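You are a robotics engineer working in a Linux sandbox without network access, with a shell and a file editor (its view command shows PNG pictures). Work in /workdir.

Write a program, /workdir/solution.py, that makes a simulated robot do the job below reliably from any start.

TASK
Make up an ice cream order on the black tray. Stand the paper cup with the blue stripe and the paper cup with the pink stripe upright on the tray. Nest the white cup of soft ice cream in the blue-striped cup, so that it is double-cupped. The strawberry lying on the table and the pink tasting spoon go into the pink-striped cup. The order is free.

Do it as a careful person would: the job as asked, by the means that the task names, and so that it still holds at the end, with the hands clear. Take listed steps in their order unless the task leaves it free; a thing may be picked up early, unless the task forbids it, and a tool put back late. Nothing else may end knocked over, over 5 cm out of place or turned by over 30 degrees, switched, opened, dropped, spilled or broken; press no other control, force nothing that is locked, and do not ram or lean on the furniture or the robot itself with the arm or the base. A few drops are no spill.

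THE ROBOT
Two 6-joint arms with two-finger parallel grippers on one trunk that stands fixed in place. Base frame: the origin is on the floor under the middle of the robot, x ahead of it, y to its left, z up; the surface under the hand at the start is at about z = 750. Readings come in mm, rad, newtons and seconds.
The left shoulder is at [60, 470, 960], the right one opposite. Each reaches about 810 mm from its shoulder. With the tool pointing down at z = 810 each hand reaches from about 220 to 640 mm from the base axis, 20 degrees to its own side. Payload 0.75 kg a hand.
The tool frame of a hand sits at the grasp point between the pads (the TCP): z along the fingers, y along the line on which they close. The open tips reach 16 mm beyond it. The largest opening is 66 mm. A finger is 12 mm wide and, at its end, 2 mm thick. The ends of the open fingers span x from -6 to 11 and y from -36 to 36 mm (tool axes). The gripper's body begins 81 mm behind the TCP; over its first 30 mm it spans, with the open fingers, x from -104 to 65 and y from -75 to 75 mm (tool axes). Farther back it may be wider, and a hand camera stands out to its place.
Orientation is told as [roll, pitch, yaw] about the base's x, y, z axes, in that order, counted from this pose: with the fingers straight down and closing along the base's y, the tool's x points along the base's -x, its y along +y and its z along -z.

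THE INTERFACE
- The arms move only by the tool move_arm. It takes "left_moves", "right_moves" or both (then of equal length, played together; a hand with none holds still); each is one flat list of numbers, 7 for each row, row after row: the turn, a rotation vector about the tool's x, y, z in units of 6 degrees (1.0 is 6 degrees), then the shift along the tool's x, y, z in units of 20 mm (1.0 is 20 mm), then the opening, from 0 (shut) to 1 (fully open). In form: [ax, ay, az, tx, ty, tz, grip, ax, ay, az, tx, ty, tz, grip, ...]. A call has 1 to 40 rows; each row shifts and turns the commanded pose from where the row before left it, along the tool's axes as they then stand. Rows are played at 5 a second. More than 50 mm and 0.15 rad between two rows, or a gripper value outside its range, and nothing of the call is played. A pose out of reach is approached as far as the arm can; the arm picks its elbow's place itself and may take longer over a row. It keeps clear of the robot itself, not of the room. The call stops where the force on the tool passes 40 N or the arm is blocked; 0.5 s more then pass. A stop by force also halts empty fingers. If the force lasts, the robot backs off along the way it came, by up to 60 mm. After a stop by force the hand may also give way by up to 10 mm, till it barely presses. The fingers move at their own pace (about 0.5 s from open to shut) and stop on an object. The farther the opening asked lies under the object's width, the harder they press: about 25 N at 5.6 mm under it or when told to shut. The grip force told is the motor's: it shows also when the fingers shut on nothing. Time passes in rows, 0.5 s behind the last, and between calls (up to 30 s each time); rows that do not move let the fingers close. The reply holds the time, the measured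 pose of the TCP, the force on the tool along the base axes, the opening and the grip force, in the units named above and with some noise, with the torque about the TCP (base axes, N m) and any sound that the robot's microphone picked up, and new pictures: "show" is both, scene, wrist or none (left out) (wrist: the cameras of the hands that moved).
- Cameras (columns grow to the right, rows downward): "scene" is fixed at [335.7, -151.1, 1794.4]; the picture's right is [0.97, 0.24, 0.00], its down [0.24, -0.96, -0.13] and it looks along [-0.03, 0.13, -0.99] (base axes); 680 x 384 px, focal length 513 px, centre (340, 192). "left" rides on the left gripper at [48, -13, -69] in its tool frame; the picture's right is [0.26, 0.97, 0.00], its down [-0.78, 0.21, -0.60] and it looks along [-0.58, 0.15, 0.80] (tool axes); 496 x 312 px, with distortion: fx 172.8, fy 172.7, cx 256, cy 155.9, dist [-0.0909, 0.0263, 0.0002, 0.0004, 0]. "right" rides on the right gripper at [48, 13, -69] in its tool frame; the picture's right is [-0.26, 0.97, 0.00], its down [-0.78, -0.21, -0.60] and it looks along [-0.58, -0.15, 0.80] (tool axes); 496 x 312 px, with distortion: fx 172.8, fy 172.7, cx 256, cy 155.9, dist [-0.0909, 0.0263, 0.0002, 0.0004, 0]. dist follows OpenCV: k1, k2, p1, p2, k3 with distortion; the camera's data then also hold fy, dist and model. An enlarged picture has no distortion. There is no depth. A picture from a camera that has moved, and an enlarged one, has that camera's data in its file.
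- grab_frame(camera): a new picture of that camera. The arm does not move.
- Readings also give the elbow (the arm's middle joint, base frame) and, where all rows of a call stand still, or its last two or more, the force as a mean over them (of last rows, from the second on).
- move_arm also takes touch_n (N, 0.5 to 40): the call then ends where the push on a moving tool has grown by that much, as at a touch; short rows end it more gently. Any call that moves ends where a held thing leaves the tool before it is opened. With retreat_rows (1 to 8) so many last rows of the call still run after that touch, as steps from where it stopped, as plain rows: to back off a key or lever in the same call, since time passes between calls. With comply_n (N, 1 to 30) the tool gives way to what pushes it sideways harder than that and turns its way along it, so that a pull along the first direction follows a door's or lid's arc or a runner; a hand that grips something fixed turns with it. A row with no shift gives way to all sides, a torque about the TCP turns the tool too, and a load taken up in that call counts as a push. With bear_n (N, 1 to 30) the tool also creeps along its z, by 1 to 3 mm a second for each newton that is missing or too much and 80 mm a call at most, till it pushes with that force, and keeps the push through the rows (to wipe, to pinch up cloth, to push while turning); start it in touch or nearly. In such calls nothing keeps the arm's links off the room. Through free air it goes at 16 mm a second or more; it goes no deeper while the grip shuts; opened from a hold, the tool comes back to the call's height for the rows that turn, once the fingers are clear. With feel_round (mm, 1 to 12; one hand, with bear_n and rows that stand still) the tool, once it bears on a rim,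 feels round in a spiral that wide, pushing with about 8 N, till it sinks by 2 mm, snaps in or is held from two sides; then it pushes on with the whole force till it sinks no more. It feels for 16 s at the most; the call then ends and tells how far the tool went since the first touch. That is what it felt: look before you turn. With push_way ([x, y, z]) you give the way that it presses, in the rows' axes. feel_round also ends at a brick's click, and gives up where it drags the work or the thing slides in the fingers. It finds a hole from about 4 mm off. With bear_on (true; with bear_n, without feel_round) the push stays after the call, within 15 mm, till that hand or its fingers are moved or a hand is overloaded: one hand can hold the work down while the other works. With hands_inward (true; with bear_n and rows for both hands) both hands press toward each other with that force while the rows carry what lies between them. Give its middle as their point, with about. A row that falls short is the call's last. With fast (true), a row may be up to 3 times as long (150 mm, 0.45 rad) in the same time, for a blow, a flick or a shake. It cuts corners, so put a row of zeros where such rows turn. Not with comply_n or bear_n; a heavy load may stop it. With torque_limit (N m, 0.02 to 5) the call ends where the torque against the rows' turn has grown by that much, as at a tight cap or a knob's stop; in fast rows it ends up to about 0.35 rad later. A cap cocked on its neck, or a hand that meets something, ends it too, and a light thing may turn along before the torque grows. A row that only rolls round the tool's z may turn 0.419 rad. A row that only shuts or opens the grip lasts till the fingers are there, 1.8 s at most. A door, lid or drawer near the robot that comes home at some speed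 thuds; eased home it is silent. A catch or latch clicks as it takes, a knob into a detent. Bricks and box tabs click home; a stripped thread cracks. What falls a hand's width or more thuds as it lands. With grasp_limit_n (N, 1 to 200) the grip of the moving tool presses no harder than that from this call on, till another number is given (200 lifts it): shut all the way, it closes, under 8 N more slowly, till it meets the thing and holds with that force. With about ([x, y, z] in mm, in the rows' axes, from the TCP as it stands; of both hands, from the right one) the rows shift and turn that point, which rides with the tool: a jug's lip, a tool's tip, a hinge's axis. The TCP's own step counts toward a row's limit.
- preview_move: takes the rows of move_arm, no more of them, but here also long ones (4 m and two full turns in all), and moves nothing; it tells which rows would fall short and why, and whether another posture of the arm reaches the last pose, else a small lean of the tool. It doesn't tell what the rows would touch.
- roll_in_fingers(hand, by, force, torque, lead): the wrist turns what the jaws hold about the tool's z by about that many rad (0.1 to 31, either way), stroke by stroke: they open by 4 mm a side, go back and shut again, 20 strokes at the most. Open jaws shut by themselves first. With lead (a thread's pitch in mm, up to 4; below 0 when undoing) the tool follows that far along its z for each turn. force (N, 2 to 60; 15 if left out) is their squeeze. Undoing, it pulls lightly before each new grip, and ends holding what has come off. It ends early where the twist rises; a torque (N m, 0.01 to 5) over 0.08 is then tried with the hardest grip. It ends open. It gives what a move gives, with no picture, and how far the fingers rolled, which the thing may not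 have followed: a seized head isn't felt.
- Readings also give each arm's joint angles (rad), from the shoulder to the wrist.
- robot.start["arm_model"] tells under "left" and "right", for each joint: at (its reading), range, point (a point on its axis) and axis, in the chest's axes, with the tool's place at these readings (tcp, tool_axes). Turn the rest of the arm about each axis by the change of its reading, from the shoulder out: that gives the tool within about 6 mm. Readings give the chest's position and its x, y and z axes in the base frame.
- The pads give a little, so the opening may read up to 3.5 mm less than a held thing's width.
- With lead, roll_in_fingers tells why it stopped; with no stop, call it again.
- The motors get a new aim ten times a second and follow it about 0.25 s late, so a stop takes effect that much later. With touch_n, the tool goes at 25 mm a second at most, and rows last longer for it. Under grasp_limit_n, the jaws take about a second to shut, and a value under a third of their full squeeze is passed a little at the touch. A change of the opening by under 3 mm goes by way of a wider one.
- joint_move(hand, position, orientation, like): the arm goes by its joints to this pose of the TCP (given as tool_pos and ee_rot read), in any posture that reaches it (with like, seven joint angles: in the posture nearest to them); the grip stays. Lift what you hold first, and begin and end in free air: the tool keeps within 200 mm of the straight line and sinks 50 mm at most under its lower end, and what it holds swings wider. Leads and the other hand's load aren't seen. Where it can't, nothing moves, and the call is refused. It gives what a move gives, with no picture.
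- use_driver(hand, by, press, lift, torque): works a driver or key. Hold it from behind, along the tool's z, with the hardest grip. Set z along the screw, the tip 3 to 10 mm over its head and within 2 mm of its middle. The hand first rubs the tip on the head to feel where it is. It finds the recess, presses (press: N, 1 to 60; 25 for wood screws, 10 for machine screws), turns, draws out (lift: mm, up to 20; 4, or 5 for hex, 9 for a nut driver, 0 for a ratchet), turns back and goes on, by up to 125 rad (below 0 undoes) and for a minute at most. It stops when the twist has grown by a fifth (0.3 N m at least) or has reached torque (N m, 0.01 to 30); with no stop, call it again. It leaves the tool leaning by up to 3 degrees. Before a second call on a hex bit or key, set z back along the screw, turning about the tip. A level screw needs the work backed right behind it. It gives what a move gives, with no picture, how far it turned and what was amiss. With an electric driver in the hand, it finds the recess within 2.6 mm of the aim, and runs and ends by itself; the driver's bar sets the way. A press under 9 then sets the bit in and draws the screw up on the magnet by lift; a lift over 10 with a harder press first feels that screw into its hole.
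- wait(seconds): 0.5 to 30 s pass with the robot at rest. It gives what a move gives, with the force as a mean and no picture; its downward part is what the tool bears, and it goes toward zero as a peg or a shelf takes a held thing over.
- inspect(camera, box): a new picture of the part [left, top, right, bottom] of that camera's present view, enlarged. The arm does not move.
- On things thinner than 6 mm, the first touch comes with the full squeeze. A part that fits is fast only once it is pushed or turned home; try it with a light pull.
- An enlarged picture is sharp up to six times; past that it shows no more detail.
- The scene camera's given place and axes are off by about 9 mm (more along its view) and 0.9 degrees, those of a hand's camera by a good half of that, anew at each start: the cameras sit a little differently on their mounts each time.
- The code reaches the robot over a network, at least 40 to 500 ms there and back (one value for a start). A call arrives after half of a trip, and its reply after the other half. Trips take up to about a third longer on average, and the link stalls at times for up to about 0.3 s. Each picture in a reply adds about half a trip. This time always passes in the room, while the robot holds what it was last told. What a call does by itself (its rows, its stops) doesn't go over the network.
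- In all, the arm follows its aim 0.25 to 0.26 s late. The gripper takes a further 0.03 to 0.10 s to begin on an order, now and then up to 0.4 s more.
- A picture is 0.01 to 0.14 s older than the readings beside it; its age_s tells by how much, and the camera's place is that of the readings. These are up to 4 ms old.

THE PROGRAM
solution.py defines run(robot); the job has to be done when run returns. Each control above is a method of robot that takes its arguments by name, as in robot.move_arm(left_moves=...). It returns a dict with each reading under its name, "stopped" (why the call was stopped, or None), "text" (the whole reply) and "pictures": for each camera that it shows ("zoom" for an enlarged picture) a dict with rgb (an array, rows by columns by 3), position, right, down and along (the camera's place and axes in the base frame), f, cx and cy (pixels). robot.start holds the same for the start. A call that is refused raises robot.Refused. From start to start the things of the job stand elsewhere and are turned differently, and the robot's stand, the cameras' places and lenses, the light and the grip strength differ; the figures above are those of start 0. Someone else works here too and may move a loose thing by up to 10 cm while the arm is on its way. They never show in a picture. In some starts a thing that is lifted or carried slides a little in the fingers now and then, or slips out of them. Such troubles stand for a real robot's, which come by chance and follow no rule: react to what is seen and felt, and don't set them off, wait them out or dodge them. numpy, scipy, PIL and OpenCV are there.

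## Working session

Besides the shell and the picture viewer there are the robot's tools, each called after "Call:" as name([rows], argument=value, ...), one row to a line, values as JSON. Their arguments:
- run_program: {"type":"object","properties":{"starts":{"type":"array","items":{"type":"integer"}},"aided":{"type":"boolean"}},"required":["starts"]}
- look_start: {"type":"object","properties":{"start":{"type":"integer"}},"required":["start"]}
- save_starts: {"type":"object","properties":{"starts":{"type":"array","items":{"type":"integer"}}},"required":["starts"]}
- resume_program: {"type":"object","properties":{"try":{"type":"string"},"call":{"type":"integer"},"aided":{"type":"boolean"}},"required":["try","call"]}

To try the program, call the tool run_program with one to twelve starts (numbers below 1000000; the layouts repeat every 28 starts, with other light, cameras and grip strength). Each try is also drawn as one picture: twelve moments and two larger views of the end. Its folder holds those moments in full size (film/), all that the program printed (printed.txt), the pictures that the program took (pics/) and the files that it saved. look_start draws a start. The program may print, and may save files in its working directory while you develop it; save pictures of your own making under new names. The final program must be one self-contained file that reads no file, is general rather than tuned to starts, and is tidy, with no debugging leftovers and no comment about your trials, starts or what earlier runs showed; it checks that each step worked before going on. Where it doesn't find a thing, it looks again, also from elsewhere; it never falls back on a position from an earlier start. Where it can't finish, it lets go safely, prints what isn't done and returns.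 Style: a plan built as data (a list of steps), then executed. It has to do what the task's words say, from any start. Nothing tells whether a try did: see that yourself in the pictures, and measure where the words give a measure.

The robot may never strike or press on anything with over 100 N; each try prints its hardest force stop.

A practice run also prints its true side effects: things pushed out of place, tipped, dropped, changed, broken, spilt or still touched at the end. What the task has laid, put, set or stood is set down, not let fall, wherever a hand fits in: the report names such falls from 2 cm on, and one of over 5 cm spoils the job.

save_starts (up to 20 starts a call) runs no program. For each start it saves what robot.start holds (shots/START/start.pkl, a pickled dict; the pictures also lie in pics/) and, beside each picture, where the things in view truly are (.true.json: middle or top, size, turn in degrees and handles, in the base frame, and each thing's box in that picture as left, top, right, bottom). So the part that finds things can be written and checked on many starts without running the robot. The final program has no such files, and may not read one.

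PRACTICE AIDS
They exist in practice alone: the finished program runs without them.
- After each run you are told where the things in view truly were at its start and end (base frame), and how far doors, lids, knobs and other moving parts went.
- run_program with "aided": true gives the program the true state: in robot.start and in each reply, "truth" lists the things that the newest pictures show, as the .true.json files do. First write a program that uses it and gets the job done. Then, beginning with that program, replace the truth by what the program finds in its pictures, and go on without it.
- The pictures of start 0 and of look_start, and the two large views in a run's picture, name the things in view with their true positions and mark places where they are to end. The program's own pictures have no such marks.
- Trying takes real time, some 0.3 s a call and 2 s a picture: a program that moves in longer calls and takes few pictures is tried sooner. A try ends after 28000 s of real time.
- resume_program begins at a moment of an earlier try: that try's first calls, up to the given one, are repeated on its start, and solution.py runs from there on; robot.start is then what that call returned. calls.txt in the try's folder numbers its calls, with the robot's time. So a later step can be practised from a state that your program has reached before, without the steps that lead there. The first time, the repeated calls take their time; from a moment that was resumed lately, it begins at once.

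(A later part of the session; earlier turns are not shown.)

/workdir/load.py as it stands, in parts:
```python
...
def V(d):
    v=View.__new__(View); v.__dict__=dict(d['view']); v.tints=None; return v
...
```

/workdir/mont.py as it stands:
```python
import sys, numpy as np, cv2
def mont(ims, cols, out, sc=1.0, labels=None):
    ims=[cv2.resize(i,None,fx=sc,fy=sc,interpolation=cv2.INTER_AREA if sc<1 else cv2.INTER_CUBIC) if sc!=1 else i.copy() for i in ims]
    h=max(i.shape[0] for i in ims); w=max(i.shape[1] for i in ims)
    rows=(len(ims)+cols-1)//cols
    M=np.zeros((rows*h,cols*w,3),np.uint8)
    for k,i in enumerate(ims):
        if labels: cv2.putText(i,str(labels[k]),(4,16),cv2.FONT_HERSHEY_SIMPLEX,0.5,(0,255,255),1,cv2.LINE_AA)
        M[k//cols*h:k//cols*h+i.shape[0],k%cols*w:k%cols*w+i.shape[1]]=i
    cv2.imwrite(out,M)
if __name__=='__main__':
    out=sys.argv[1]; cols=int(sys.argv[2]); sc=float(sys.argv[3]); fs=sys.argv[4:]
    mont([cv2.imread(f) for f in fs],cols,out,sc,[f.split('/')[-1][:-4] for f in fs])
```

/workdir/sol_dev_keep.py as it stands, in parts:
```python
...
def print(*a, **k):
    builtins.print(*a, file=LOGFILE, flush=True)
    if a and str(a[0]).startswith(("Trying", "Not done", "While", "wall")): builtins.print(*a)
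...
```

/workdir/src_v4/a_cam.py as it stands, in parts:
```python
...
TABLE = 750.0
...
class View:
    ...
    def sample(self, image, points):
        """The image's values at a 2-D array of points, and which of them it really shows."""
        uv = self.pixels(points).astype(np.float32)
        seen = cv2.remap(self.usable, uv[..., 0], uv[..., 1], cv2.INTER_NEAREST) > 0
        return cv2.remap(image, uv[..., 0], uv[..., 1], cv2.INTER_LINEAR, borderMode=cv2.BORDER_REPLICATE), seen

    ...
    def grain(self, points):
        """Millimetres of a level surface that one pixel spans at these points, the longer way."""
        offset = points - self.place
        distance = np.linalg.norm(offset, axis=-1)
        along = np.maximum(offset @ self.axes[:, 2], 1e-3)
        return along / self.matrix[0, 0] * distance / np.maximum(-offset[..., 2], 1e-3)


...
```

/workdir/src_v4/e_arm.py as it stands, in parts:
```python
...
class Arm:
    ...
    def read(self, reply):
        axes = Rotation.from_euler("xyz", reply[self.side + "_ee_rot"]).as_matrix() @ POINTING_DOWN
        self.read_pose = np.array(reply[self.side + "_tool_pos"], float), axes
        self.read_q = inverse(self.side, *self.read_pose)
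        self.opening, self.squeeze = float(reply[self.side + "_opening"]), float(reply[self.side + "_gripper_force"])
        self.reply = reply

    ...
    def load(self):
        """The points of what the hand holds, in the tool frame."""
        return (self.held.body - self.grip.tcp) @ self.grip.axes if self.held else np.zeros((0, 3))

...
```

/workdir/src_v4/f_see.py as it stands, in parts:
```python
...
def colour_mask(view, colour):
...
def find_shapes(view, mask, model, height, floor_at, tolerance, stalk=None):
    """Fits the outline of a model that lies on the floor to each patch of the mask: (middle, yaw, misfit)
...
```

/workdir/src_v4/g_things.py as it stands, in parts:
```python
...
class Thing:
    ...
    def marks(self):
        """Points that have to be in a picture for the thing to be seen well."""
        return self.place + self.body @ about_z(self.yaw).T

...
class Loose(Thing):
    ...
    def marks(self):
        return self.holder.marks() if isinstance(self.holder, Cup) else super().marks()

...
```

```bash
cd /workdir; cat src/h_plan*
```

```text
JOINTS_LOW = np.array([-2.2, -1.7, 0.55, -2.95, 0.2, -2.95])
JOINTS_HIGH = np.array([2.2, 1.17, 2.8, 2.95, 2.1, 2.95])
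FLAT_THINGS = Block(0, 0, 0, 2000, 2000, 0, CLUTTER)


def fixtures(arm):
    """The plate that the arms stand on, and their feet."""
    x, y, _ = arm.shift
    return [Block(x - 100, y, 0, 276, 620, 0, 837)] + [Block(*(shoulder[:2] + [x, y]), 0, 0, 0, radius, top)
                                                       for shoulder in SHOULDER.values() for radius, top in ((105, 880), (70, 1040))]


def clearance(points, blocks):
    """The least distance, up to 60 mm, from each set of points (..., M, 3) to the blocks."""
    least = np.full(points.shape[:-2], 60.0)
    low, high = points.reshape(-1, 3).min(0) - 60, points.reshape(-1, 3).max(0) + 60
    for block in blocks:
        size = np.hypot(block.half_x, block.half_y) + block.radius
        if block.top > low[2] and (block[:2] > low[:2] - size).all() and (block[:2] < high[:2] + size).all():
            flat = np.abs((points[..., :2] - block[:2]) @ about_z(block.yaw)[:2, :2]) - (block.half_x, block.half_y)
            beside = np.hypot(*np.moveaxis(np.maximum(flat, 0), -1, 0)) + np.minimum(flat.max(-1), 0) - block.radius
            above = points[..., 2] - block.top
            distance = np.where(np.minimum(beside, above) > 0, np.hypot(beside, above), np.maximum(beside, above))
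            least = np.minimum(least, distance.min(-1))
    return least


def posture_cost(q):
    """Grows toward the joints' ends and toward full stretch; infinite beyond them."""
    margin = np.minimum(q - JOINTS_LOW, JOINTS_HIGH - q)
    cost = (np.maximum(1 - margin[..., 3:] / 0.3, 0) ** 2).sum(-1) + (np.maximum(stretch(q) - 515, 0) / 30) ** 2
    return np.where((margin > 0).all(-1) & (stretch(q) < 589), cost + 0.1 * np.abs(q[..., 3]), np.inf)


def pose_costs(world, arm, poses, width, moving=None, near=None, load=np.zeros((0, 3)), slack=0.0):
    """What speaks against each pose and its ways in and out: the posture, and how close the hand comes to
    things. Fingers and load may come close to the things in `near`, and then to the table as well. Poses
    that are worse than the best by more than `slack` may be left infinite."""
    stops = poses.tcp + np.array([0 * poses.tcp, poses.way_in, poses.way_out])
    costs = poses.cost + posture_cost(arm.joints(stops, poses.axes)).max(0)
    fingers = finger_points(width).reshape(-1, 3)
    everything = world.blocks([moving]) + fixtures(arm) + [FLAT_THINGS]
    others = everything if near is None else world.blocks([moving, *near]) + fixtures(arm)
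    result = np.full(len(costs), np.inf)
    order = np.argsort(costs)[:np.isfinite(costs).sum()]
    for part in (order[k:k + 16] for k in range(0, len(order), 16)):
        if costs[part[0]] > result.min() + slack:
            break
        at, axes = stops[:, part], poses.axes[part]
        room = np.minimum(clearance(carried(HAND_BODY, at, axes), everything), clearance(carried(fingers, at, axes), others)).min(0)
        if len(load):
            room = np.minimum(room, clearance(carried(load, at[:2], axes), others).min(0))
        result[part] = np.where(room > 5, costs[part] + (np.maximum(26 - room, 0) / 10) ** 2, np.inf)
    return result


def from_here(arm, poses, weight):
    """The poses, each dearer by how far the joints have to turn to get there."""
    turning = np.abs(arm.joints(poses.tcp, poses.axes) - arm.q).max(-1)
    return poses._replace(cost=poses.cost + weight * np.nan_to_num(turning))


def way_through(arm, corners, goal):
    """Poses along five corners, one a row. The tool turns between the second and the fourth as its joints
    would, except that a cup stays upright, and it is drawn in where the arm would be too stretched."""
    spin = 1.3 * max(angle_between(arm.pose[1], forward(arm.side, goal, arm.lean)[1]), np.abs(goal - arm.q)[3:].max())
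    corners = np.column_stack([corners, [0, 0, 0.5, 1, 1]])
    rows = []
    for a, b in zip(corners, corners[1:]):
        count = max(np.linalg.norm(b[:3] - a[:3]) / (15 if arm.held else 24), (b[3] - a[3]) * spin / 0.12)
        rows += list(np.linspace(a, b, int(count) + 2)[int(a[3] == 0.5 or count < 0.5):])
    tcp, share = np.split(np.array(rows), [3], axis=1)
    axes = forward(arm.side, arm.q + share * (goal - arm.q), arm.lean)[1]
    if isinstance(arm.held, Cup):
        axes = turn(turning_onto(axes @ arm.grip.axes[2], UP)) @ axes
    wrist = tcp - arm.shift - HAND * axes[..., 2] - SHOULDER[arm.side]
    allowed = np.sqrt(np.maximum(max(545, stretch(arm.q), stretch(goal)) ** 2 - wrist[:, 2:] ** 2, 0))
    tcp[:, :2] -= wrist[:, :2] * np.maximum(1 - allowed / np.linalg.norm(wrist[:, :2], axis=1, keepdims=True), 0)
    return tcp, axes


def route(world, arm, tcp, axes):
    """Joint angles, one a row, of a way to a pose that keeps clear of everything: low with something in
    the hand, so that it can't fall far, and over everything with an empty hand. None if there is no way."""
    here, goal = arm.pose[0], arm.joints(tcp, axes)
    points = np.vstack([HAND_BODY, *finger_points(arm.opening), arm.load()])
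    blocks = world.blocks([arm.held]) + fixtures(arm) + [FLAT_THINGS]
    distance, (low, high) = np.linalg.norm((tcp - here)[:2]), sorted((here[2], tcp[2]))
    aside = np.cross(UP, tcp - here) / max(distance, 1)
    liked = low if arm.held else (low + high) / 2 if distance < 130 else max((low + high) / 2, TABLE + 160)
    options = [(height, swerve) for height in {low, liked, *(high + np.array([0, 15, 35, 60, 90, 125, 165]))}
               for swerve in (0, -40, 40, -90, 90, -150, 150)] * bool(np.isfinite(goal).all())
    best = -12, None
    for height, swerve in sorted(options, key=lambda option: abs(option[0] - liked) * (4 if arm.held else 2) + abs(option[1])):
        rise = height if height >= high else low
        corners = [here, [*here[:2], max(here[2], rise)], np.append((here + tcp)[:2] / 2, height) + swerve * aside,
                   [*tcp[:2], max(tcp[2], rise)], tcp]
        if not arm.held and height < high and distance >= 130:
            corners[1][2], corners[3][2] = max(here[2], height), max(tcp[2], height)
        way = way_through(arm, np.array(corners), goal)
        q = arm.joints(*way)
        if (q > JOINTS_LOW - 0.08).all() and (q < JOINTS_HIGH + 0.04).all() and np.abs(np.diff(q, axis=0)).max() < 0.3:
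            room = clearance(carried(points, *way), blocks)
            needed = [room[k] - 3 + 0.12 * np.linalg.norm(way[0] - way[0][k], axis=1) for k in (0, -1)]
            spare = (room - np.minimum(np.min(needed, 0), 19)).min()
            if spare >= 0:
                return q
            best = max(best, (spare, q), key=lambda option: option[0])
    return best[1]


def share_shown(arm, marks, tcp, axes):
    """The share of the marks that the hand camera shows from each pose."""
    local = ((marks - tcp[:, None]) @ axes - arm.mount[0]) @ arm.mount[1]
    free = cv2.erode(arm.open_view(), np.ones((9, 9), np.uint8), borderValue=0)
    shown = cv2.remap(free, arm.camera.pixels_of_local(local).astype(np.float32), None, cv2.INTER_NEAREST)
    return (shown * (local[..., 2] > 0.3 * np.linalg.norm(local, axis=-1))).mean(1)


def vantage(world, arm, thing, tcp, axes, slant, least_distance):
    """A pose near the given one from which the hand camera sees the whole of a thing, or None."""
    marks = thing.marks()[::2]
    slants, azimuths, distances = (a.ravel() for a in np.meshgrid(
        np.radians(np.arange(slant[0], slant[1] + 1, 8)), AROUND, least_distance + np.array([0, 35, 75, 125, 190])))
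    cameras = marks.mean(0) + distances[:, None] * circle(np.sin(slants), np.cos(slants), azimuths)
    sight_lines = marks[::3, None] + np.linspace(0.1, 0.8, 8)[:, None] * (cameras[:, None, None] - marks[::3, None])
    blocks = world.blocks([thing, thing.holder, arm.held, world["tray"]]) + fixtures(arm)
    costs = distances / 150 + (np.maximum(slants - 1, 0) / 0.3) ** 2
    costs += 5 * (clearance(sight_lines, blocks) < 0).mean(1)
    options = []
    for share in [0] if isinstance(arm.held, Cup) else [0, 0.5, 1]:
        for yaw in (0, -0.5, 0.5, -1.2, 1.2):
            there = about_z(yaw) @ turn(share * turning_onto(axes[:, 2], -UP)) @ axes
            places = cameras - there @ arm.mount[0]
            hidden = 1 - share_shown(arm, marks, places, there)
            cost = costs + 15 * hidden + np.linalg.norm(places - tcp, axis=1) / 70 + 1.5 * angle_between(there, axes)
            options += [Pose(places[k], there, np.zeros(3), np.zeros(3), cost[k]) for k in np.nonzero(hidden < 0.25)[0]]
    if options:
        costs = pose_costs(world, arm, from_here(arm, stacked(options), 0.8), arm.opening, arm.held, load=arm.load())
        return options[costs.argmin()] if costs.min() < np.inf else None


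# A step of the plan: that arm moves the thing to a spot in the target's frame.
Step = namedtuple("Step", "side thing target spot")
Choice = namedtuple("Choice", "cost pose grip placing", defaults=(None, None, None))


def best_placing(world, arm, step, grip, weight=0.0):
    thing, target = world[step.thing], world[step.target]
    poses = from_here(arm, thing.placings(grip, target, step.spot), weight)
    load = (thing.body - grip.tcp) @ grip.axes
    costs = pose_costs(world, arm, poses, thing.open_width, thing, [target, target.holder], load)
    return Choice(costs.min(), chosen(poses, costs.argmin()))


def best_pick(world, arm, step, weight=0.0):
    """The cheapest way to pick a thing up from which the step can be finished."""
    thing = world[step.thing]
    numbers, poses = thing.picks()
    costs = pose_costs(world, arm, from_here(arm, poses, weight), thing.open_width, near=[thing, thing.holder], slack=5)
    best, tried = Choice(np.inf), set()
    for k in np.argsort(costs):
        if costs[k] >= best.cost or len(tried) == 20:
            break
        if numbers[k] not in tried:
            tried.add(numbers[k])
            grip = chosen(thing.grips, numbers[k])
            placing = best_placing(world, arm, step, grip)
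            if costs[k] + placing.cost < best.cost:
                best = Choice(costs[k] + placing.cost, chosen(poses, k), grip, placing.pose)
    return best


JOBS = {"spoon": "pink cup", "strawberry": "pink cup", "pink cup": "tray", "blue cup": "tray", "white cup": "blue cup"}
ASIDE = "pink cup aside"
ORDERS = [order for pink in (["spoon", "strawberry", "pink cup"], ["spoon", "pink cup", "strawberry"],
                             ["pink cup", "spoon", "strawberry"], [ASIDE, "spoon", "strawberry", "pink cup"])
          for order in (pink + ["blue cup", "white cup"], ["blue cup", "white cup"] + pink)]
TRAY_SPOTS = [np.array([along, across, 0.0]) for along in (-72, -36, 0, 36, 72) for across in (0, -26, 26)]
UNDONE = 1000.0


def jobs_left(world):
    return [name for name, target in JOBS.items() if world[name].place is None or world[name].holder is not world[target]]


def free_spots(world, thing, middle):
    """Spots on the table with room for a thing, the best first."""
    spots = level_grid((300, -330), (541, 331), 0.0, 30.0).reshape(-1, 3)
    room = clearance(spots[:, None] + TABLE * UP + circle(RIM_RADIUS, 0.0, AROUND), world.blocks([thing]))
    costs = np.linalg.norm(spots[:, :2] - middle[:2], axis=1) - 5 * room
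    return [spots[k] for k in np.argsort(costs) if room[k] > 15]


def cheapest(world, arms, steps):
    """The cheapest of some steps: its cost, a list with it, and the world after it."""
    choices = [(best_pick(world, arms[step.side], step), step) for step in steps]
    choice, step = min(choices, key=lambda pair: pair[0].cost, default=(Choice(np.inf), None))
    if choice.cost == np.inf:
        return UNDONE, [], world
    world = copy.deepcopy(world)
    world.note_move(world[step.thing], world[step.target], choice.grip, choice.pose, choice.placing)
    if isinstance(world[step.thing], Spoon) and isinstance(world[step.target], Cup):
        step = step._replace(spot=circle(1, 0, world[step.thing].yaw))
    return choice.cost, [step], world


def plan_job(world, arms, job, spots):
    """Cost, steps and outcome of one job. What no arm can do alone, one puts between the arms for the other."""
    name = "pink cup" if job == ASIDE else job
    if world[name].place is None or world[JOBS[name]].place is None or world["white cup"].holder is world[name]:
        return UNDONE, [], world
    direct = [Step(side, name, JOBS[name], spots.get(name, NESTING * UP)) for side in arms]
    cost, steps, outcome = cheapest(world, arms, direct * (job != ASIDE))
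    if steps:
        return cost, steps, outcome
    between = free_spots(world, world[name], np.array([370, 0]))[:1]
    cost, steps, outcome = cheapest(world, arms, [Step(side, name, "table", spot) for spot in between for side in arms])
    more, further, outcome = cheapest(outcome, arms, direct) if steps and job != ASIDE else (0, [], outcome)
    return (cost + more + 5, steps + further, outcome) if cost + more < UNDONE else (UNDONE, [], world)


def tray_arrangements(world, arms):
    """Pairs of spots on the tray for the two cups, those that are far apart and easy to reach first."""
    tray = world["tray"]

    def reach_cost(thing, spot):
        costs = [UNDONE]
        for grip in (chosen(thing.grips, k) for k in range(len(thing.grips.cost))):
            poses = thing.placings(grip, tray, spot)
            costs += [grip.cost + posture_cost(arm.joints(poses.tcp, poses.axes)).min() + max(SIGN[side] * thing.place[1] / 50, 0)
                      for side, arm in arms.items()]
        return min(costs)

    def options(cup, *contents):
        if tray.place is None or cup.place is None:
            return [(0, TRAY_SPOTS[0])]
        spots = [(cup.place - tray.place) @ about_z(tray.yaw) * [1, 1, 0]] if cup.holder is tray else TRAY_SPOTS
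        return [(abs(spot[1]) / 60 + sum(reach_cost(thing, spot) for thing in (cup, *contents) if thing.place is not None), spot)
                for spot in spots]

    blues = options(world["blue cup"], world["white cup"])
    pairs = [(one + other + (max(130 - np.linalg.norm(pink - blue), 0) / 20) ** 2, {"pink cup": pink, "blue cup": blue})
             for one, pink in options(world["pink cup"]) for other, blue in blues]
    return [spots for _, spots in sorted(pairs, key=lambda pair: pair[0])]


def build_plan(world, arms, jobs):
    """The list of steps that does as many of the jobs as can be done, in the easiest order."""
    plans = []
    for spots in tray_arrangements(world, arms)[:9]:
        known = {(): (0.0, [], world)}
        for rank, order in enumerate(ORDERS):
            order = tuple(job for job in order if job in jobs or job == ASIDE and "pink cup" in jobs)
            for k, job in enumerate(order):
                if order[:k + 1] not in known:
                    cost, steps, state = known[order[:k]]
                    more, further, state = plan_job(state, arms, job, spots)
                    known[order[:k + 1]] = cost + more, steps + further, state
            plans.append((known[order][0] + 0.3 * rank, known[order][1]))
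            if plans[-1][0] < 1.5 * len(jobs):
                return plans[-1][1]
        if min(cost for cost, _ in plans) < 4 * len(jobs):
            break
    return min(plans, key=lambda plan: plan[0])[1]
```

```bash
cd /workdir; cat src/i_work*; cat sp.py; cat load.py; cat dev.py
```

```text
# Poses for the left hand, mirrored for the right: x, y, z and the heading in which its camera looks.
PARKED = (300, 500, 1050, -0.3)
OVERLOOKS = [(270, 300, 960, -0.65), (470, 260, 970, -0.5), (300, 130, 970, 0.3), (330, 400, 970, 0.2)]
MOVED, MOVED_AT_MOST = 8.0, 100.0


def mirrored(side, station):
    x, y, z, heading = station
    return np.array([x, -SIGN[side] * y, z]), tool_axes(-SIGN[side] * heading, 0)


class Worker:
    """Looks over the table and carries out steps, one arm at a time, with the other one parked."""

    def __init__(self, robot):
        self.robot, self.world, self.stripe_offset = robot, World(), None
        self.arms = {side: Arm(robot, side) for side in SIGN}
        self.busy = self.way_back = self.overview = None

    def travel(self, arm, tcp, axes):
        path = route(self.world, arm, tcp, axes)
        if path is None:
            raise Trouble(f"the {arm.side} arm finds no free way to {np.round(tcp)}")
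        arm.follow(path)

    def take_turn(self, arm):
        """Parks every arm but this one."""
        for other in self.arms.values():
            if other.command is None:
                other.jump(*mirrored(other.side, PARKED))
            elif other is self.busy and other is not arm:
                self.travel(other, *mirrored(other.side, PARKED))
        self.busy = arm

    def scene(self):
        """A picture from the scene camera, with its true pose and without the parts that an arm hides."""
        self.overview = view = View(self.robot.grab_frame(camera="scene")["pictures"]["scene"])
        for arm in self.arms.values():
            for body in arm.bodies():
                view.usable[view.covered_by(body)] = 0
        offset = level_by_stripes(view, np.array([500.0, 0]), np.array([350, 600]), 0.015, 10)
        if self.stripe_offset is None:
            self.stripe_offset = offset
        elif offset is not None:
            view.place[0] += stripe_slip(self.stripe_offset - offset)
        return view

    def enlarged(self, point):
        """The scene camera's view of a point and its surroundings, five times as large."""
        view = self.overview
        size = np.array(view.rgb.shape[1::-1])
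        corner = np.clip(view.pixels(point) - size / 10, 0, size * 0.8)
        zoom = View(self.robot.inspect(camera="scene", box=np.append(corner, corner + size / 5).astype(int).tolist())["pictures"]["zoom"])
        zoom.place, zoom.axes = view.place, view.axes
        return zoom

    def look_at(self, arm, thing, tcp, axes, slant=None):
        """Finds a thing anew with the hand camera, from near a pose and else from farther off. Till then
        the hand keeps clear of wherever the thing may have been moved to."""
        for distance in (130, 230, 320):
            thing.leeway = MOVED_AT_MOST * (thing.holder is self.world["table"] or not arm.held and isinstance(thing, Cup))
            pose = vantage(self.world, arm, thing, tcp, axes, slant or thing.slant, distance)
            path = pose and route(self.world, arm, pose.tcp, pose.axes)
            thing.leeway = 0.0
            if path is not None:
                arm.follow(path)
                if thing.sight(arm.look(self.stripe_offset), self.world, thing.place, MOVED_AT_MOST + 15):
                    return True
        return False

    def glance(self, but):
        """Notes from the scene camera where the things on the table are now."""
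        view, world = self.scene(), self.world
        for thing in world.values():
            if thing.place is not None and thing is not but and thing.holder is world["table"]:
                thing.sight(view, world, thing.place, MOVED_AT_MOST + 15)

    def align(self, arm, view):
        """Brings the arm's y, which the stripes don't tell, into line with that of the cups already found."""
        for kind in ("empty", "full"):
            misses = [cup.place[1] - foot[1] for cup in self.world.cups() if cup.kind == kind and view.grain(cup.place) < 4.5
                      for foot, _ in cup.sightings(view, cup.place, 22, cup.place[2])[:1] if abs(cup.place[0] - foot[0]) < 8]
            if misses:
                arm.shift[1] += np.median(misses)
                view.place[1] += np.median(misses)
                return

    def survey(self):
        """Finds all things afresh: with the scene camera, then with the hand cameras from more and more places."""
        self.take_turn(None)
        self.world = world = World()
        view = self.scene()
        world.take_in(view)
        berry = world["strawberry"]
        if berry.place is not None and not isinstance(berry.holder, Cup):
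            berry.sight(self.enlarged(berry.place), world, berry.place, 30)
        for number, station in enumerate(OVERLOOKS):
            for arm in self.arms.values():
                if world.missing() or not arm.sightings:
                    self.take_turn(arm)
                    self.travel(arm, *mirrored(arm.side, station))
                    view = arm.look(self.stripe_offset)
                    self.align(arm, view)
                    if number:
                        world.take_in(view)
                    self.look_closer(arm, view, 650 if number else 480)

    def look_closer(self, arm, view, farthest):
        """Tells the cups on this arm's side apart by their stripes, and looks into the pink one."""
        world = self.world
        cups = [cup for cup in [*world.other_cups, world["white cup"]]
                if cup.place is not None and 0 <= -SIGN[arm.side] * cup.place[1] < farthest]
        for cup in sorted(cups, key=lambda cup: (isinstance(cup, IceCream), abs(cup.place[1]))):
            if world["blue cup"].place is None or world["pink cup"].place is None and cup.kind == "empty":
                if not (view.grain(cup.place) < 2.5 and cup.sight(view, world, cup.place, 20) and cup.colour):
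                    self.look_at(arm, cup, *arm.pose, slant=(40, 56))
                world.name_cups()
        pink = world["pink cup"]
        if pink.place is not None and world.missing(Loose):
            view = self.enlarged(pink.place + 50 * UP)
            for thing in world.missing(Loose):
                thing.sight(view, world, pink.place, 300)
        if pink.place is not None and world.missing(Loose) and SIGN[arm.side] * pink.place[1] < 60:
            if self.look_at(arm, pink, *arm.pose, slant=(0, 24)):
                view = arm.look(self.stripe_offset)
                for thing in world.missing(Loose):
                    thing.sight(view, world, pink.place, 300)

    def in_place(self, arm, thing):
        """Takes a last look at a thing, from where the hand is about to go in."""
        if isinstance(thing, Tray):
            place = thing.place
            seen = thing.sight(self.scene(), self.world, place, 0)
            if np.linalg.norm(thing.place - place) > 3 * MOVED:
                raise Trouble("the tray is no longer where it was")
            return seen and np.linalg.norm(thing.place - place) < 1.5 * MOVED
        return thing is self.world["table"] or thing.shows_in_place(arm.look(self.stripe_offset))

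    def close_in(self, arm, thing, choose):
        """Goes in to the pose at a thing that `choose` finds best. It looks on the way, chooses anew if its load
        has slid, and goes back to look again if the last look doesn't show the thing in its place."""
        def choice():
            result = choose()
            if result.cost == np.inf:
                raise Trouble(f"the {arm.side} hand can't get at the {thing.name}")
            return result, result.pose

        for attempt in range(4):
            before, holder, unmoved = thing.place, thing.holder, False
            if isinstance(thing, (Cup, Loose)):
                _, pose = choice()
                if not (self.look_at(arm, thing, pose.tcp + pose.way_in, pose.axes) and thing.holder is holder):
                    raise Trouble(f"the {thing.name} is no longer where it was")
                unmoved = attempt and np.linalg.norm(thing.place - before) < MOVED
            for _ in range(3):
                (best, pose), grip = choice(), arm.grip
                self.travel(arm, pose.tcp + pose.way_in, pose.axes)
                arm.settle(pose.tcp + pose.way_in, pose.axes, 3, 2)
                self.check_hold(arm)
                if arm.grip is grip:
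                    break
            aimed_at = thing.place
            if self.in_place(arm, thing) or unmoved:
                pose = pose._replace(tcp=pose.tcp + thing.place - aimed_at)
                self.way_back = pose.tcp + pose.way_in, pose.axes
                arm.settle(*self.way_back, 3, 2)
                arm.line(pose.tcp, pose.axes, 9)
                arm.settle(pose.tcp, pose.axes, 1.5, 3)
                return best._replace(pose=pose)
        raise Trouble(f"the {thing.name} can't be seen in its place")

    def go_out(self, arm, pose):
        self.way_back = pose.tcp + pose.way_out, pose.axes
        arm.line(*self.way_back, 10)
        arm.settle(*self.way_back, 6, 2)
        self.way_back = None

    def carry_out(self, step):
        world, arm = self.world, self.arms[step.side]
        thing, target = world[step.thing], world[step.target]
        self.take_turn(arm)
        arm.free_width = thing.open_width
        arm.open_to(thing.open_width)
        pick = self.close_in(arm, thing, lambda: best_pick(world, arm, step, 0.7))
        thing.grasp(arm, pick.grip)
        arm.held, arm.grip = thing, pick.grip
        self.go_out(arm, pick.pose)
        self.check_hold(arm)
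        self.glance(but=thing)
        placing = self.put_down(arm, step)
        world.note_move(thing, target, arm.grip, pick.pose, placing)
        if not (self.look_at(arm, thing, *arm.pose) and thing.holder is target):
            raise Trouble(f"the {thing.name} didn't end up where it should")

    def check_hold(self, arm):
        if arm.held and not arm.holds():
            raise Trouble(f"the {arm.held.name} isn't in the {arm.side} hand")

    def put_down(self, arm, step):
        thing, target = arm.held, self.world[step.target]
        arm.free_width = thing.width_to_let_go(arm.opening, target)
        pose = self.close_in(arm, target, lambda: best_placing(self.world, arm, step, arm.grip, 0.7)).pose
        arm.held = None
        arm.open_to(arm.free_width)
        for shift in thing.loosening(arm.grip):
            arm.line(arm.pose[0] + pose.axes @ arm.grip.axes.T @ shift, arm.pose[1], 5)
        self.go_out(arm, pose)
        return pose

    def set_aside(self, arm):
        """Backs out, and sets down on the table what the hand still holds."""
        if arm.held and not arm.holds():
            arm.held = None
        if not arm.held:
            arm.open_to(arm.free_width)
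        if self.way_back:
            way_back, self.way_back = self.way_back, None
            arm.line(*way_back, 10)
        if arm.held:
            for spot in free_spots(self.world, arm.held, arm.pose[0]):
                step = Step(arm.side, arm.held.name, "table", spot)
                if best_placing(self.world, arm, step, arm.grip).cost < 8:
                    self.put_down(arm, step)
                    break

    def let_go(self):
        """After trouble: frees the hand and raises it clear."""
        arm = self.busy
        for _ in range(3 if arm else 0):
            try:
                self.set_aside(arm)
                tcp, axes = arm.pose
                return arm.line(np.append(tcp[:2], max(tcp[2], TABLE + 150)), axes, 15)
            except Trouble as trouble:
                print(f"While letting go: {trouble}.")


def run(robot):
    worker, failures = Worker(robot), Counter()
    for _ in range(12):
        step = None
        try:
            worker.survey()
            plan = build_plan(worker.world, worker.arms, [job for job in jobs_left(worker.world) if failures[job] < 4])
            if not plan:
                break
            for step in plan:
                worker.carry_out(step)
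        except Trouble as trouble:
            print(f"Trying again: {trouble}.")
            failures[step and step.thing] += 1
            worker.let_go()
    worker.take_turn(None)
    for job in jobs_left(worker.world):
        print(f"Not done: the {job} is not in its place ({JOBS[job]}).")
from load import *
D=pickle.load(open('runs/035_start241/views.pkl','rb')); ims=[]
for k in (0,15,19):
    v=V(D[k]); m=colour_mask(v,'pink'); c=v.pixels(np.array([279,30,753.])).astype(int); t=tints(v)
    sl=np.s_[max(c[1]-40,0):max(c[1]-40,0)+80,max(c[0]-40,0):max(c[0]-40,0)+80]
    im=v.rgb[sl][...,::-1]; mm=np.dstack([m[sl]*255]*3).astype(np.uint8)
    if im.shape[:2]==(80,80): ims.append(cv2.resize(np.vstack([im,mm]),None,fx=5,fy=5,interpolation=cv2.INTER_NEAREST))
    if k==0:
        p=np.array([279,30,753.])+circle(np.arange(-50,55,6),0,np.radians(29)); uv=v.pixels(p)
        for u in uv.round().astype(int):
            w=t[u[1]-3:u[1]+4,u[0]-3:u[0]+4].reshape(-1,2); j=w[:,0].argmax(); print((w[j]*100).round(), v.rgb[u[1]-3:u[1]+4,u[0]-3:u[0]+4].reshape(-1,3)[j],end=' | ')
cv2.imwrite('t.png',np.hstack(ims))
import glob,pickle,json,sys,time
for f in sorted(glob.glob('/workdir/src/[a-y]_*.py')): exec(compile(open(f).read(),f,'exec'))
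from mont import mont
np.set_printoptions(precision=1, suppress=True, linewidth=200)
def V(d):
    v=View.__new__(View); v.__dict__=dict(d['view']); v.tints=None; return v
def draw(v,im,lines,sc,col=(0,0,255)):
    for c,p in lines:
        for uv in v.pixels(c):
            for q in uv: cv2.circle(im,tuple(((q+.5)*sc*16-8).round().astype(int)),16,col,-1,cv2.LINE_AA,4)


# ---- development logging ----
import pickle, time, traceback
np.set_printoptions(precision=1, suppress=True, linewidth=220)
import builtins
LOGFILE = open("log.txt", "w")
def print(*a, **k):
    builtins.print(*a, file=LOGFILE, flush=True)
    if a and str(a[0]).startswith(("Trying", "Not done", "While", "wall")): builtins.print(*a)
D = dict(views=[], last=None, n=0, truth=[], log=[])
NAMES = {'blue cup': 'blue striped paper cup', 'pink cup': 'pink striped paper cup', 'white cup': 'small white ice cream cup', 'strawberry': 'strawberry', 'tray': 'serving tray', 'spoon': 'tasting spoon'}
def truth_of(name, near=None):
    c = [t for t in D['truth'] if t['name'] == NAMES.get(name) or name == 'cup' and 'cup' in t['name']]
    if name == 'spoon' and near is None: near = np.array([300, 0, 750])
    if near is not None: c.sort(key=lambda t: np.linalg.norm(np.array(t['centre'][:2]) - near[:2]))
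    return c[0] if c else None
class Logged:
    def __init__(s, r): s._r = r; s.start = r.start; s.Refused = r.Refused
    def __getattr__(s, n):
        f = getattr(s._r, n)
        def g(**k):
            rep = f(**k); D['n'] += 1; D['last'] = rep
            if rep.get('pictures'): D['truth'] = rep.get('truth', [])
            if rep.get('stopped'): print('   !! call', D['n'], n, rep['stopped'][:200])
            for line in rep['text'].split('\n'):
                if 'sound' in line or 'heard' in line or 'thud' in line: print('   !! call', D['n'], line[:200])
            D['log'].append((n, k, {a: b for a, b in rep.items() if a not in ('pictures', 'arm_model')}))
            return rep
        return g
def keep(v, name, **k):
    v.number = len(D['views']); D['views'].append(dict(view={a: b for a, b in v.__dict__.items() if a != 'tints'}, truth=D['truth'], name=f"{len(D['views'])} c{D['n']} {name}", **k))
def patch(cls, name):
    old = getattr(cls, name)
    def deco(f):
        setattr(cls, name, lambda *a, **k: f(old, *a, **k))
    return deco
@patch(Arm, 'look')
def _(old, arm, off):
    n = len(arm.sightings); before = arm.pose[0]; v = old(arm, off)
    keep(v, arm.side, pose=arm.pose, opening=arm.opening, mount=arm.mount, held=arm.held and arm.held.name, grip=arm.held and tuple(arm.grip))
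    msg = f"  [{v.number} c{D['n']}] {arm.side} look at tcp {arm.pose[0]} " + (f"corr {arm.pose[0]-before}" if len(arm.sightings) > n else 'NOT LEVELLED')
    if arm.held:
        t = truth_of(arm.held.name, arm.pose[0]); att = arm.pose[1] @ arm.grip.axes.T
        mid = arm.pose[0] - att @ arm.grip.tcp + att[:, 2] * {'white cup': 54, 'spoon': 0, 'strawberry': 0}.get(arm.held.name, 35.5)
        if t: msg += f" | held {arm.held.name} model-true {mid - t['centre']} tilt {t['tilt']} op {arm.opening} sq {arm.squeeze}"
    print(msg); return v
@patch(Arm, 'holds')
def _(old, arm):
    before = arm.grip; D['snap'] = D['held'] = None; r = old(arm)
    if D['snap'] is None and arm.held.name != 'x': arm.snapshot()
    t = truth_of(arm.held.name, arm.pose[0]); att = arm.pose[1] @ arm.grip.axes.T
    mid = arm.pose[0] - att @ arm.grip.tcp + att[:, 2] * {'white cup': 54, 'spoon': 0, 'strawberry': 0}.get(arm.held.name, 35.5)
    print(f"  [{D['snap'].number} c{D['n']}] holds {arm.held.name}: {r} {D['held']} refit {arm.grip.tcp - before.tcp} turn {np.degrees(angle_between(arm.grip.axes, before.axes)):.0f} op {arm.opening} sq {arm.squeeze} tcp {arm.pose[0]}" + (f" model-true {mid - t['centre']} tilt {t['tilt']} vs {np.degrees(np.arccos(att[2, 2])):.0f}" if t else ''))
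    return r
@patch(Arm, 'snapshot')
def _(old, arm):
    v = D['snap'] = old(arm); keep(v, arm.side + ' snap', pose=arm.pose, opening=arm.opening, mount=arm.mount, held=arm.held and arm.held.name, grip=arm.held and tuple(arm.grip)); return v
@patch(Arm, 'pinch_up')
def _(old, arm, *a):
    n = len(D['log']); p = arm.pose[0] - arm.read_pose[0]; print('    pinch from', arm.pose[0]); old(arm, *a)
    for _, k, r in D['log'][n:]: print('       ', r[arm.side + '_tool_pos'] + p, 'F', r[arm.side + '_contact_force'], 'op', r[arm.side + '_opening'], r[arm.side + '_gripper_force'], 't', r['clock'])
@patch(Worker, 'scene')
def _(old, w):
    v = old(w); keep(v, 'scene'); print(f"  [{v.number} c{D['n']}] scene, offset", w.stripe_offset); return v
@patch(Worker, 'enlarged')
def _(old, w, point):
    v = old(w, point); keep(v, 'zoom'); return v
def logged_sight(old, thing, view, world, middle, reach):
    D['score'] = None; before = thing.place; ok = old(thing, view, world, middle, reach)
    t = truth_of(thing.name, thing.place); msg = f"      {thing.name}: " + ('found' if ok else 'NOT FOUND') + f" {D['score']}"
    if ok: msg += f" {thing.place} in {thing.holder and thing.holder.name} {getattr(thing, 'colour', '') if thing.name == 'cup' else ''}" + ('' if before is None else f" moved {np.linalg.norm(thing.place - before):.1f}")
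    if ok and t and not isinstance(thing.holder, Cup) or ok and t and isinstance(thing, Cup):
        msg += f" err {(thing.place - t['centre'])[:2]}"
        if not isinstance(thing, Cup): msg += f" yaw err {(np.degrees(thing.yaw) - t['yaw'] + 90 * isinstance(thing, Tray) + 180) % 360 - 180:.0f}"
    if t and (not ok or t['tilt'] > 3 or isinstance(thing.holder, Cup)): msg += f" true {t['centre']} tilt {t['tilt']} z {t['foot_top_z']}"
    print(msg); return ok
for c in (Tray, Cup, IceCream, Loose): patch(c, 'sight')(logged_sight)
_find_cups, _find_shapes, _fit_tray, _area = find_cups, find_shapes, fit_tray, area_in_cup
def find_cups(*a):
    r = _find_cups(*a); D['score'] = [round(float(c[1]), 2) for c in r[:3]]; return r
def find_shapes(*a):
    r = _find_shapes(*a); D['score'] = [round(float(c[2]), 2) for c in r[:3]]; return r
def fit_tray(*a):
    r = _fit_tray(*a); D['score'] = round(float(r[1]), 2); return r
def area_in_cup(*a):
    r = _area(*a); D['score'] = (D['score'], int(r)); return r
@patch(Worker, 'carry_out')
def _(old, w, step):
    print(f"STEP {step.side} {step.thing} -> {step.target} {step.spot} (call {D['n']}, t {D['last'].get('clock')})"); return old(w, step)
@patch(Worker, 'survey')
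def _(old, w):
    print(f"SURVEY (call {D['n']})"); old(w); print('   missing', [t.name for t in w.world.missing()], 'left', jobs_left(w.world), 'others', [c.place[:2] for c in w.world.other_cups], 'shift', [a.shift for a in w.arms.values()], 'lean', [np.degrees(Rotation.from_matrix(a.lean).as_rotvec()[:2]) for a in w.arms.values()])
@patch(Arm, 'fingers')
def _(old, arm, width, rows=3, **k):
    r = old(arm, width, rows, **k); tilt = np.degrees(np.arccos(-arm.pose[1][2, 2]))
    print(f"    c{D['n']} fingers {width:.0f}: opening {arm.opening} squeeze {arm.squeeze} tcp {arm.pose[0]} tilt {tilt:.0f} stretch {stretch(arm.q):.0f}"); return r
@patch(Arm, 'settle')
def _(old, arm, tcp, axes, tol, tries):
    e = arm.pose[0] - tcp; old(arm, tcp, axes, tol, tries)
    if np.linalg.norm(arm.pose[0] - tcp) > 1.5 * tol or np.linalg.norm(e) > 7: print(f"    c{D['n']} settle({tol}) {e} -> {arm.pose[0] - tcp}")
_fhc = fit_held_cup
def fit_held_cup(view, foot, att, *a):
    f, at, s = r = _fhc(view, foot, att, *a); D['held'] = f"s{s:.2f} d{(f - foot) @ att} r{np.degrees(Rotation.from_matrix(att.T @ at).as_rotvec()[:2]).round()}"; return r
_fit_cup = fit_cup
def fit_cup(*a):
    r = _fit_cup(*a); D['fit'] = (r[0] - a[1], round(float(r[1]), 2)); return r
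@patch(Worker, 'in_place')
def _(old, w, arm, thing):
    D['fit'] = None; r = old(w, arm, thing); t = truth_of(thing.name, thing.place)
    print(f"      in place {thing.name}: {r} {D['fit']}", t and (thing.place - t['centre'])[:2]); return r
_run = run
def run(robot):
    t = time.time()
    for side in SIGN:
        if side not in robot.start.setdefault('pictures', {}): robot.start['pictures'].update(robot.grab_frame(camera=side)['pictures'])
    try: _run(Logged(robot))
    finally:
        pickle.dump(D['views'], open('views.pkl', 'wb')); pickle.dump(D['log'], open('log.pkl', 'wb')); print('wall', round(time.time() - t), 'calls', D['n'])
```

```bash
cd /workdir; ls runs | sed 's/_start.*//' | uniq -c | tr '\n' ' '; echo; ls shots | wc -l; ls runs/*/views.pkl | wc -l; du -sh runs; cat ed.py; cat sm.sh dg.sh; python3 sp.py
```

```text
      1 003       2 004       1 005       1 006       1 007       1 008       1 009       1 010       2 011       1 012       4 013       1 014       1 015       1 016       2 017       1 018       1 019      12 020       1 021       1 022       4 023      12 024      12 025       1 026       1 027       1 028       1 029       1 030       1 031       1 032       1 033       1 034      12 035 
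28
62
4.0G	runs
def sub(p, a, b, new):
    s=open(p).read(); i=s.index(a); j=s.index(b,i) if b else len(s); open(p,'w').write(s[:i]+new+s[j:])
def rep(p, old, new):
    s=open(p).read(); assert s.count(old)==1,(p,old,s.count(old)); open(p,'w').write(s.replace(old,new))
a,b,c,d,e,f,g,h,w=['/workdir/src/'+n+'.py' for n in 'a_cam b_level c_mount d_kin e_arm f_see g_things h_plan i_work'.split()]
#!/bin/bash
# short digest of a run's log
for r in "$@"; do echo "=== $r"; grep -v "look at tcp.*corr [^|]*$\|scene, offset\|tray: found\|in place .*True\|cup: found\|spoon: found\|strawberry: found" $(ls runs/$r*/log.txt 2>/dev/null || ls runs/$r*/printed.txt) | cut -c1-${W:-175} | sed 's/; the commanded pose is now.*//; s/move_arm stopped in //'; done
#!/bin/bash
# dg.sh RUN before after: log lines round each trouble
for r in runs/$1*; do if grep -q "Trying\|While\|Not done" $r/log.txt; then echo "== $r"; grep -v "scene, offset\|tray: found" $r/log.txt | grep -B${2:-6} -A${3:-1} "Trying\|While\|Not done" | sed 's/look at tcp/L/; s/; the commanded pose is now.*//; s/move_arm stopped in //; s/refit \[0. 0. 0.\] turn 0 //' | cut -c1-${W:-170}; fi; done
[28.  8.] [255 182 203] | [30.  9.] [251 174 195] | [31.  9.] [249 171 192] | [32.  9.] [248 169 189] | [32.  9.] [248 169 189] | [32.  9.] [248 169 189] | [32.  9.] [248 169 189] | [31.  8.] [244 167 186] | [31.  8.] [244 167 186] | [27.  8.] [238 174 192] | [28. 12.] [249 178 205] | [35. 14.] [250 166 196] | [36. 14.] [252 166 196] | [36. 14.] [252 166 196] | [36. 14.] [252 166 196] | [36. 14.] [252 166 196] | [36. 13.] [251 164 193] | [36. 13.] [251 164 193] | 
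```

View /workdir/t.png

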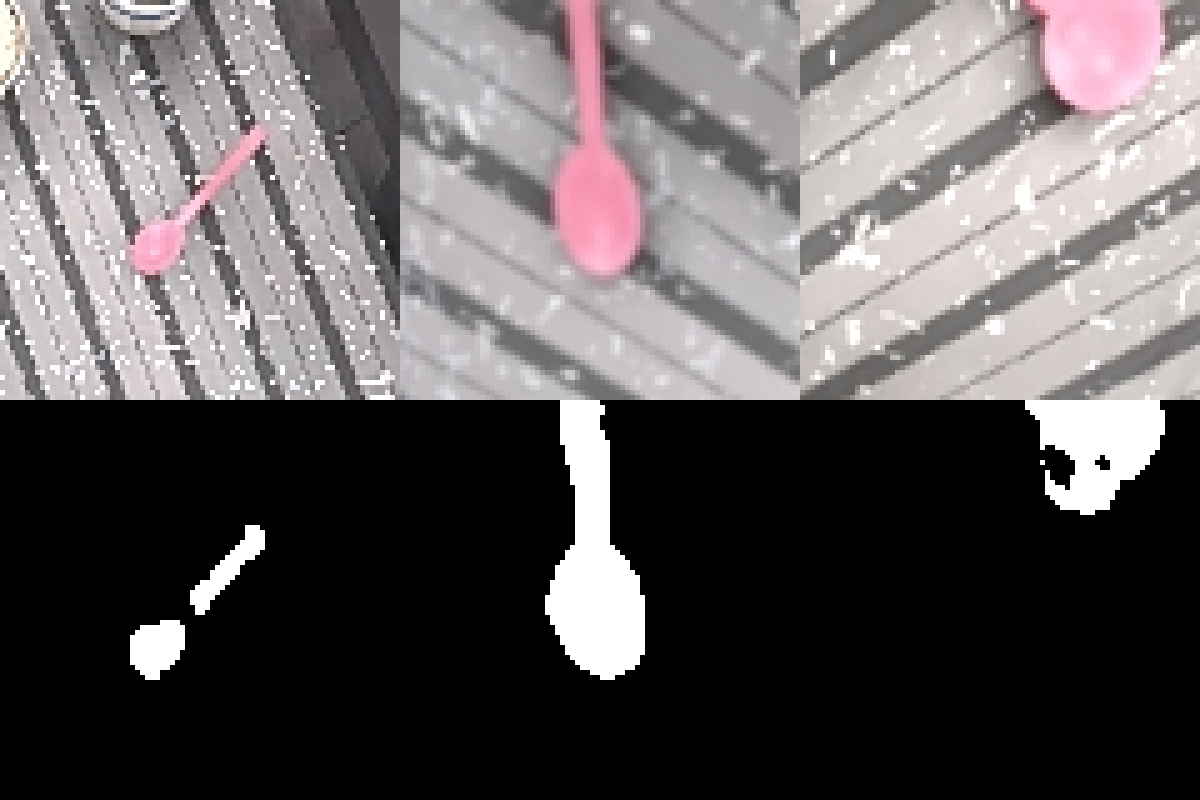

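```bash
cd /workdir; cat > spset.py <<'P'
# collects views that show the spoon / strawberry lying on the table
from load import *
out=[]
for r in sorted(glob.glob('runs/*/views.pkl')):
    try: D=pickle.load(open(r,'rb'))
    except Exception as e: print(r,e); continue
    n=0; ns=0
    for d in D:
        if 'truth' not in d or 'view' not in d or not isinstance(d['view'],dict): continue
        sp=[t for t in d['truth'] if t['name']=='tasting spoon' and t['centre'][2]<758]
        if not sp or 'snap' in d['name']: continue
        scene='scene' in d['name']
        if scene and ns>=2: continue
        if not scene and n>=5: continue
        ns+=scene; n+=not scene
        out.append(dict(view=d['view'],truth=d['truth'],name=r.split('/')[1]+' '+d['name']))
pickle.dump(out,open('spset.pkl','wb')); print(len(out), sum('scene' in o['name'] for o in out))
P
python3 spset.py; python3 -c "
import pickle
o=pickle.load(open('/workdir/spset.pkl','rb'))
for t in o[-1]['truth']: print(t)"
```

```text
426 117
{'name': 'blue striped paper cup', 'centre': [238.0, -328.0, 786.0], 'size': [69.0, 67.0, 71.0], 'yaw': -55.0, 'tilt': 0, 'foot_top_z': [750.0, 821.0]}
{'name': 'serving tray', 'centre': [516.0, -155.0, 758.0], 'size': [160.0, 250.0, 16.0], 'yaw': -180.0, 'tilt': 0, 'foot_top_z': [750.0, 766.0]}
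{'name': 'small white ice cream cup', 'centre': [328.0, -355.0, 804.0], 'size': [69.0, 69.0, 108.0], 'yaw': 173.0, 'tilt': 0, 'foot_top_z': [750.0, 858.0]}
{'name': 'pink striped paper cup', 'centre': [443.0, 97.0, 825.0], 'size': [69.0, 67.0, 71.0], 'yaw': -117.0, 'tilt': 6, 'foot_top_z': [785.0, 866.0]}
{'name': 'strawberry', 'centre': [653.0, -137.0, 765.0], 'size': [39.0, 34.0, 29.0], 'yaw': -127.0, 'tilt': 0, 'foot_top_z': [750.0, 779.0]}
{'name': 'tasting spoon', 'centre': [294.0, -45.0, 752.0], 'size': [108.0, 25.0, 5.0], 'yaw': 71.0, 'tilt': 0, 'foot_top_z': [750.0, 755.0]}
{'name': 'tasting spoon', 'centre': [621.0, 253.0, 752.0], 'size': [108.0, 25.0, 5.0], 'yaw': -89.0, 'tilt': 0, 'foot_top_z': [750.0, 755.0]}
{'name': 'tasting spoon', 'centre': [657.0, 245.0, 752.0], 'size': [108.0, 25.0, 5.0], 'yaw': -85.0, 'tilt': 0, 'foot_top_z': [750.0, 755.0]}
{'name': 'paper cup', 'centre': [505.0, 390.0, 786.0], 'size': [69.0, 67.0, 71.0], 'yaw': -40.0, 'tilt': 0, 'foot_top_z': [750.0, 821.0]}
{'name': 'paper cup', 'centre': [510.0, 490.0, 786.0], 'size': [69.0, 67.0, 71.0], 'yaw': -90.0, 'tilt': 0, 'foot_top_z': [750.0, 821.0]}
{'name': 'green striped paper cup', 'centre': [615.0, 390.0, 786.0], 'size': [69.0, 67.0, 71.0], 'yaw': 160.0, 'tilt': 0, 'foot_top_z': [750.0, 821.0]}
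{'name': 'paper cup', 'centre': [620.0, 490.0, 786.0], 'size': [69.0, 67.0, 71.0], 'yaw': 110.0, 'tilt': 0, 'foot_top_z': [750.0, 821.0]}
```

```bash
cd /workdir; cat > spt.py <<'P'
from load import *
S=pickle.load(open('spset.pkl','rb'))
res=[]
for o in S:
    v=V(o)
    for name,cls in (('tasting spoon',Spoon),('strawberry',Strawberry)):
        ts=[t for t in o['truth'] if t['name']==name and t['foot_top_z'][0]<753]
        if name=='tasting spoon': ts=[t for t in ts if not (600<t['centre'][0]<680 and 230<abs(t['centre'][1])<275)]
        else: ts=[t for t in ts if t['foot_top_z'][0]<752]
        if len(ts)!=1: continue
        t=ts[0]; th=cls('x'); th.place=np.array(t['centre'],float); th.yaw=np.radians(t['yaw'])
        _,seen=v.sample(v.usable,th.marks()[None])
        if seen.mean()<1 or v.grain(th.place)>4: continue
        sh=find_shapes(v,colour_mask(v,th.colour),th.body,th.height,lambda p:TABLE,th.tolerance,th.stalk)
        near=[s for s in sh if np.linalg.norm((s[0]-th.place)[:2])<35]
        false=[s for s in sh if np.linalg.norm((s[0]-th.place)[:2])>=35 and s[2]<1]
        res.append((name,'scene' in o['name'],near[0][2] if near else 9,len(false),o['name'],near[0][0]-th.place if near else None, [s[0] for s in false]))
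for name in ('tasting spoon','strawberry'):
  for sc in (True,False):
    r=[x for x in res if x[0]==name and x[1]==sc]; m=np.array([x[2] for x in r])
    print(name,'scene' if sc else 'hand',len(r),'found',(m<1).sum(),'pct',np.percentile(m,[50,90,97]).round(2).tolist(),'false',sum(x[3] for x in r))
    for x in r:
        if x[2]>=1 or x[3]: print('    ',x[4],round(x[2],2),x[6])
P
time python3 spt.py
```

```text
tasting spoon scene 39 found 33 pct [0.3, 9.0, 9.0] false 0
     012_start5 22 c86 scene 9 []
     020_start153 9 c30 scene 9 []
     024_start184 9 c29 scene 9 []
     025_start194 8 c28 scene 9 []
     025_start204 9 c31 scene 9 []
     035_start237 8 c30 scene 9 []
tasting spoon hand 20 found 20 pct [0.21, 0.4, 0.52] false 0
strawberry scene 90 found 90 pct [0.35, 0.46, 0.57] false 0
strawberry hand 82 found 76 pct [0.41, 0.69, 9.0] false 0
     012_start5 2 c6 left 9 []
     012_start5 3 c8 left 9 []
     024_start173 2 c6 left 9 []
     024_start173 3 c8 left 9 []
     025_start205 3 c8 left 9 []
     035_start241 5 c10 left 1.02 []
real	0m32.265s
user	0m30.950s
sys	0m1.782s
```

```bash
cd /workdir; python3 - <<'P'
import re
s=open('spt.py').read()
s=s.replace("ts=[t for t in ts if not (600<t['centre'][0]<680 and 230<abs(t['centre'][1])<275)]","ts=[t for t in ts if not any(u is not t and np.linalg.norm(np.subtract(u['centre'],t['centre']))<55 for u in ts)]; ts=[t for t in ts if t['centre'][0]<560]")
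open('spt.py','w').write(s)
P
time python3 spt.py
```

```text
tasting spoon scene 87 found 73 pct [0.31, 2.12, 9.0] false 0
     020_start150 17 c58 scene 3.64 []
     020_start152 24 c74 scene 2.0 []
     020_start154 21 c62 scene 1.5 []
     023_start152 24 c68 scene 1.96 []
     024_start188 17 c54 scene 1.84 []
     024_start191 20 c57 scene 9 []
     025_start199 19 c60 scene 9 []
     025_start200 21 c68 scene 3.92 []
     025_start203 20 c62 scene 9 []
     025_start206 17 c57 scene 3.29 []
     025_start208 25 c74 scene 1.21 []
     035_start240 21 c62 scene 9 []
     035_start241 0 c3 scene 2.37 []
     035_start241 30 c63 scene 2.3 []
tasting spoon hand 41 found 34 pct [0.21, 1.94, 7.9] false 0
     013_start112 3 c8 left 1.0 []
     024_start168 3 c8 left 9 []
     024_start186 5 c13 right 3.48 []
     024_start188 5 c13 right 1.94 []
     024_start189 4 c11 right 9 []
     025_start199 4 c11 right 1.06 []
     035_start240 4 c11 right 3.05 []
strawberry scene 90 found 90 pct [0.35, 0.46, 0.57] false 0
strawberry hand 82 found 76 pct [0.41, 0.69, 9.0] false 0
     012_start5 2 c6 left 9 []
     012_start5 3 c8 left 9 []
     024_start173 2 c6 left 9 []
     024_start173 3 c8 left 9 []
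     025_start205 3 c8 left 9 []
     035_start241 5 c10 left 1.02 []
real	0m33.796s
user	0m32.519s
sys	0m1.894s
```

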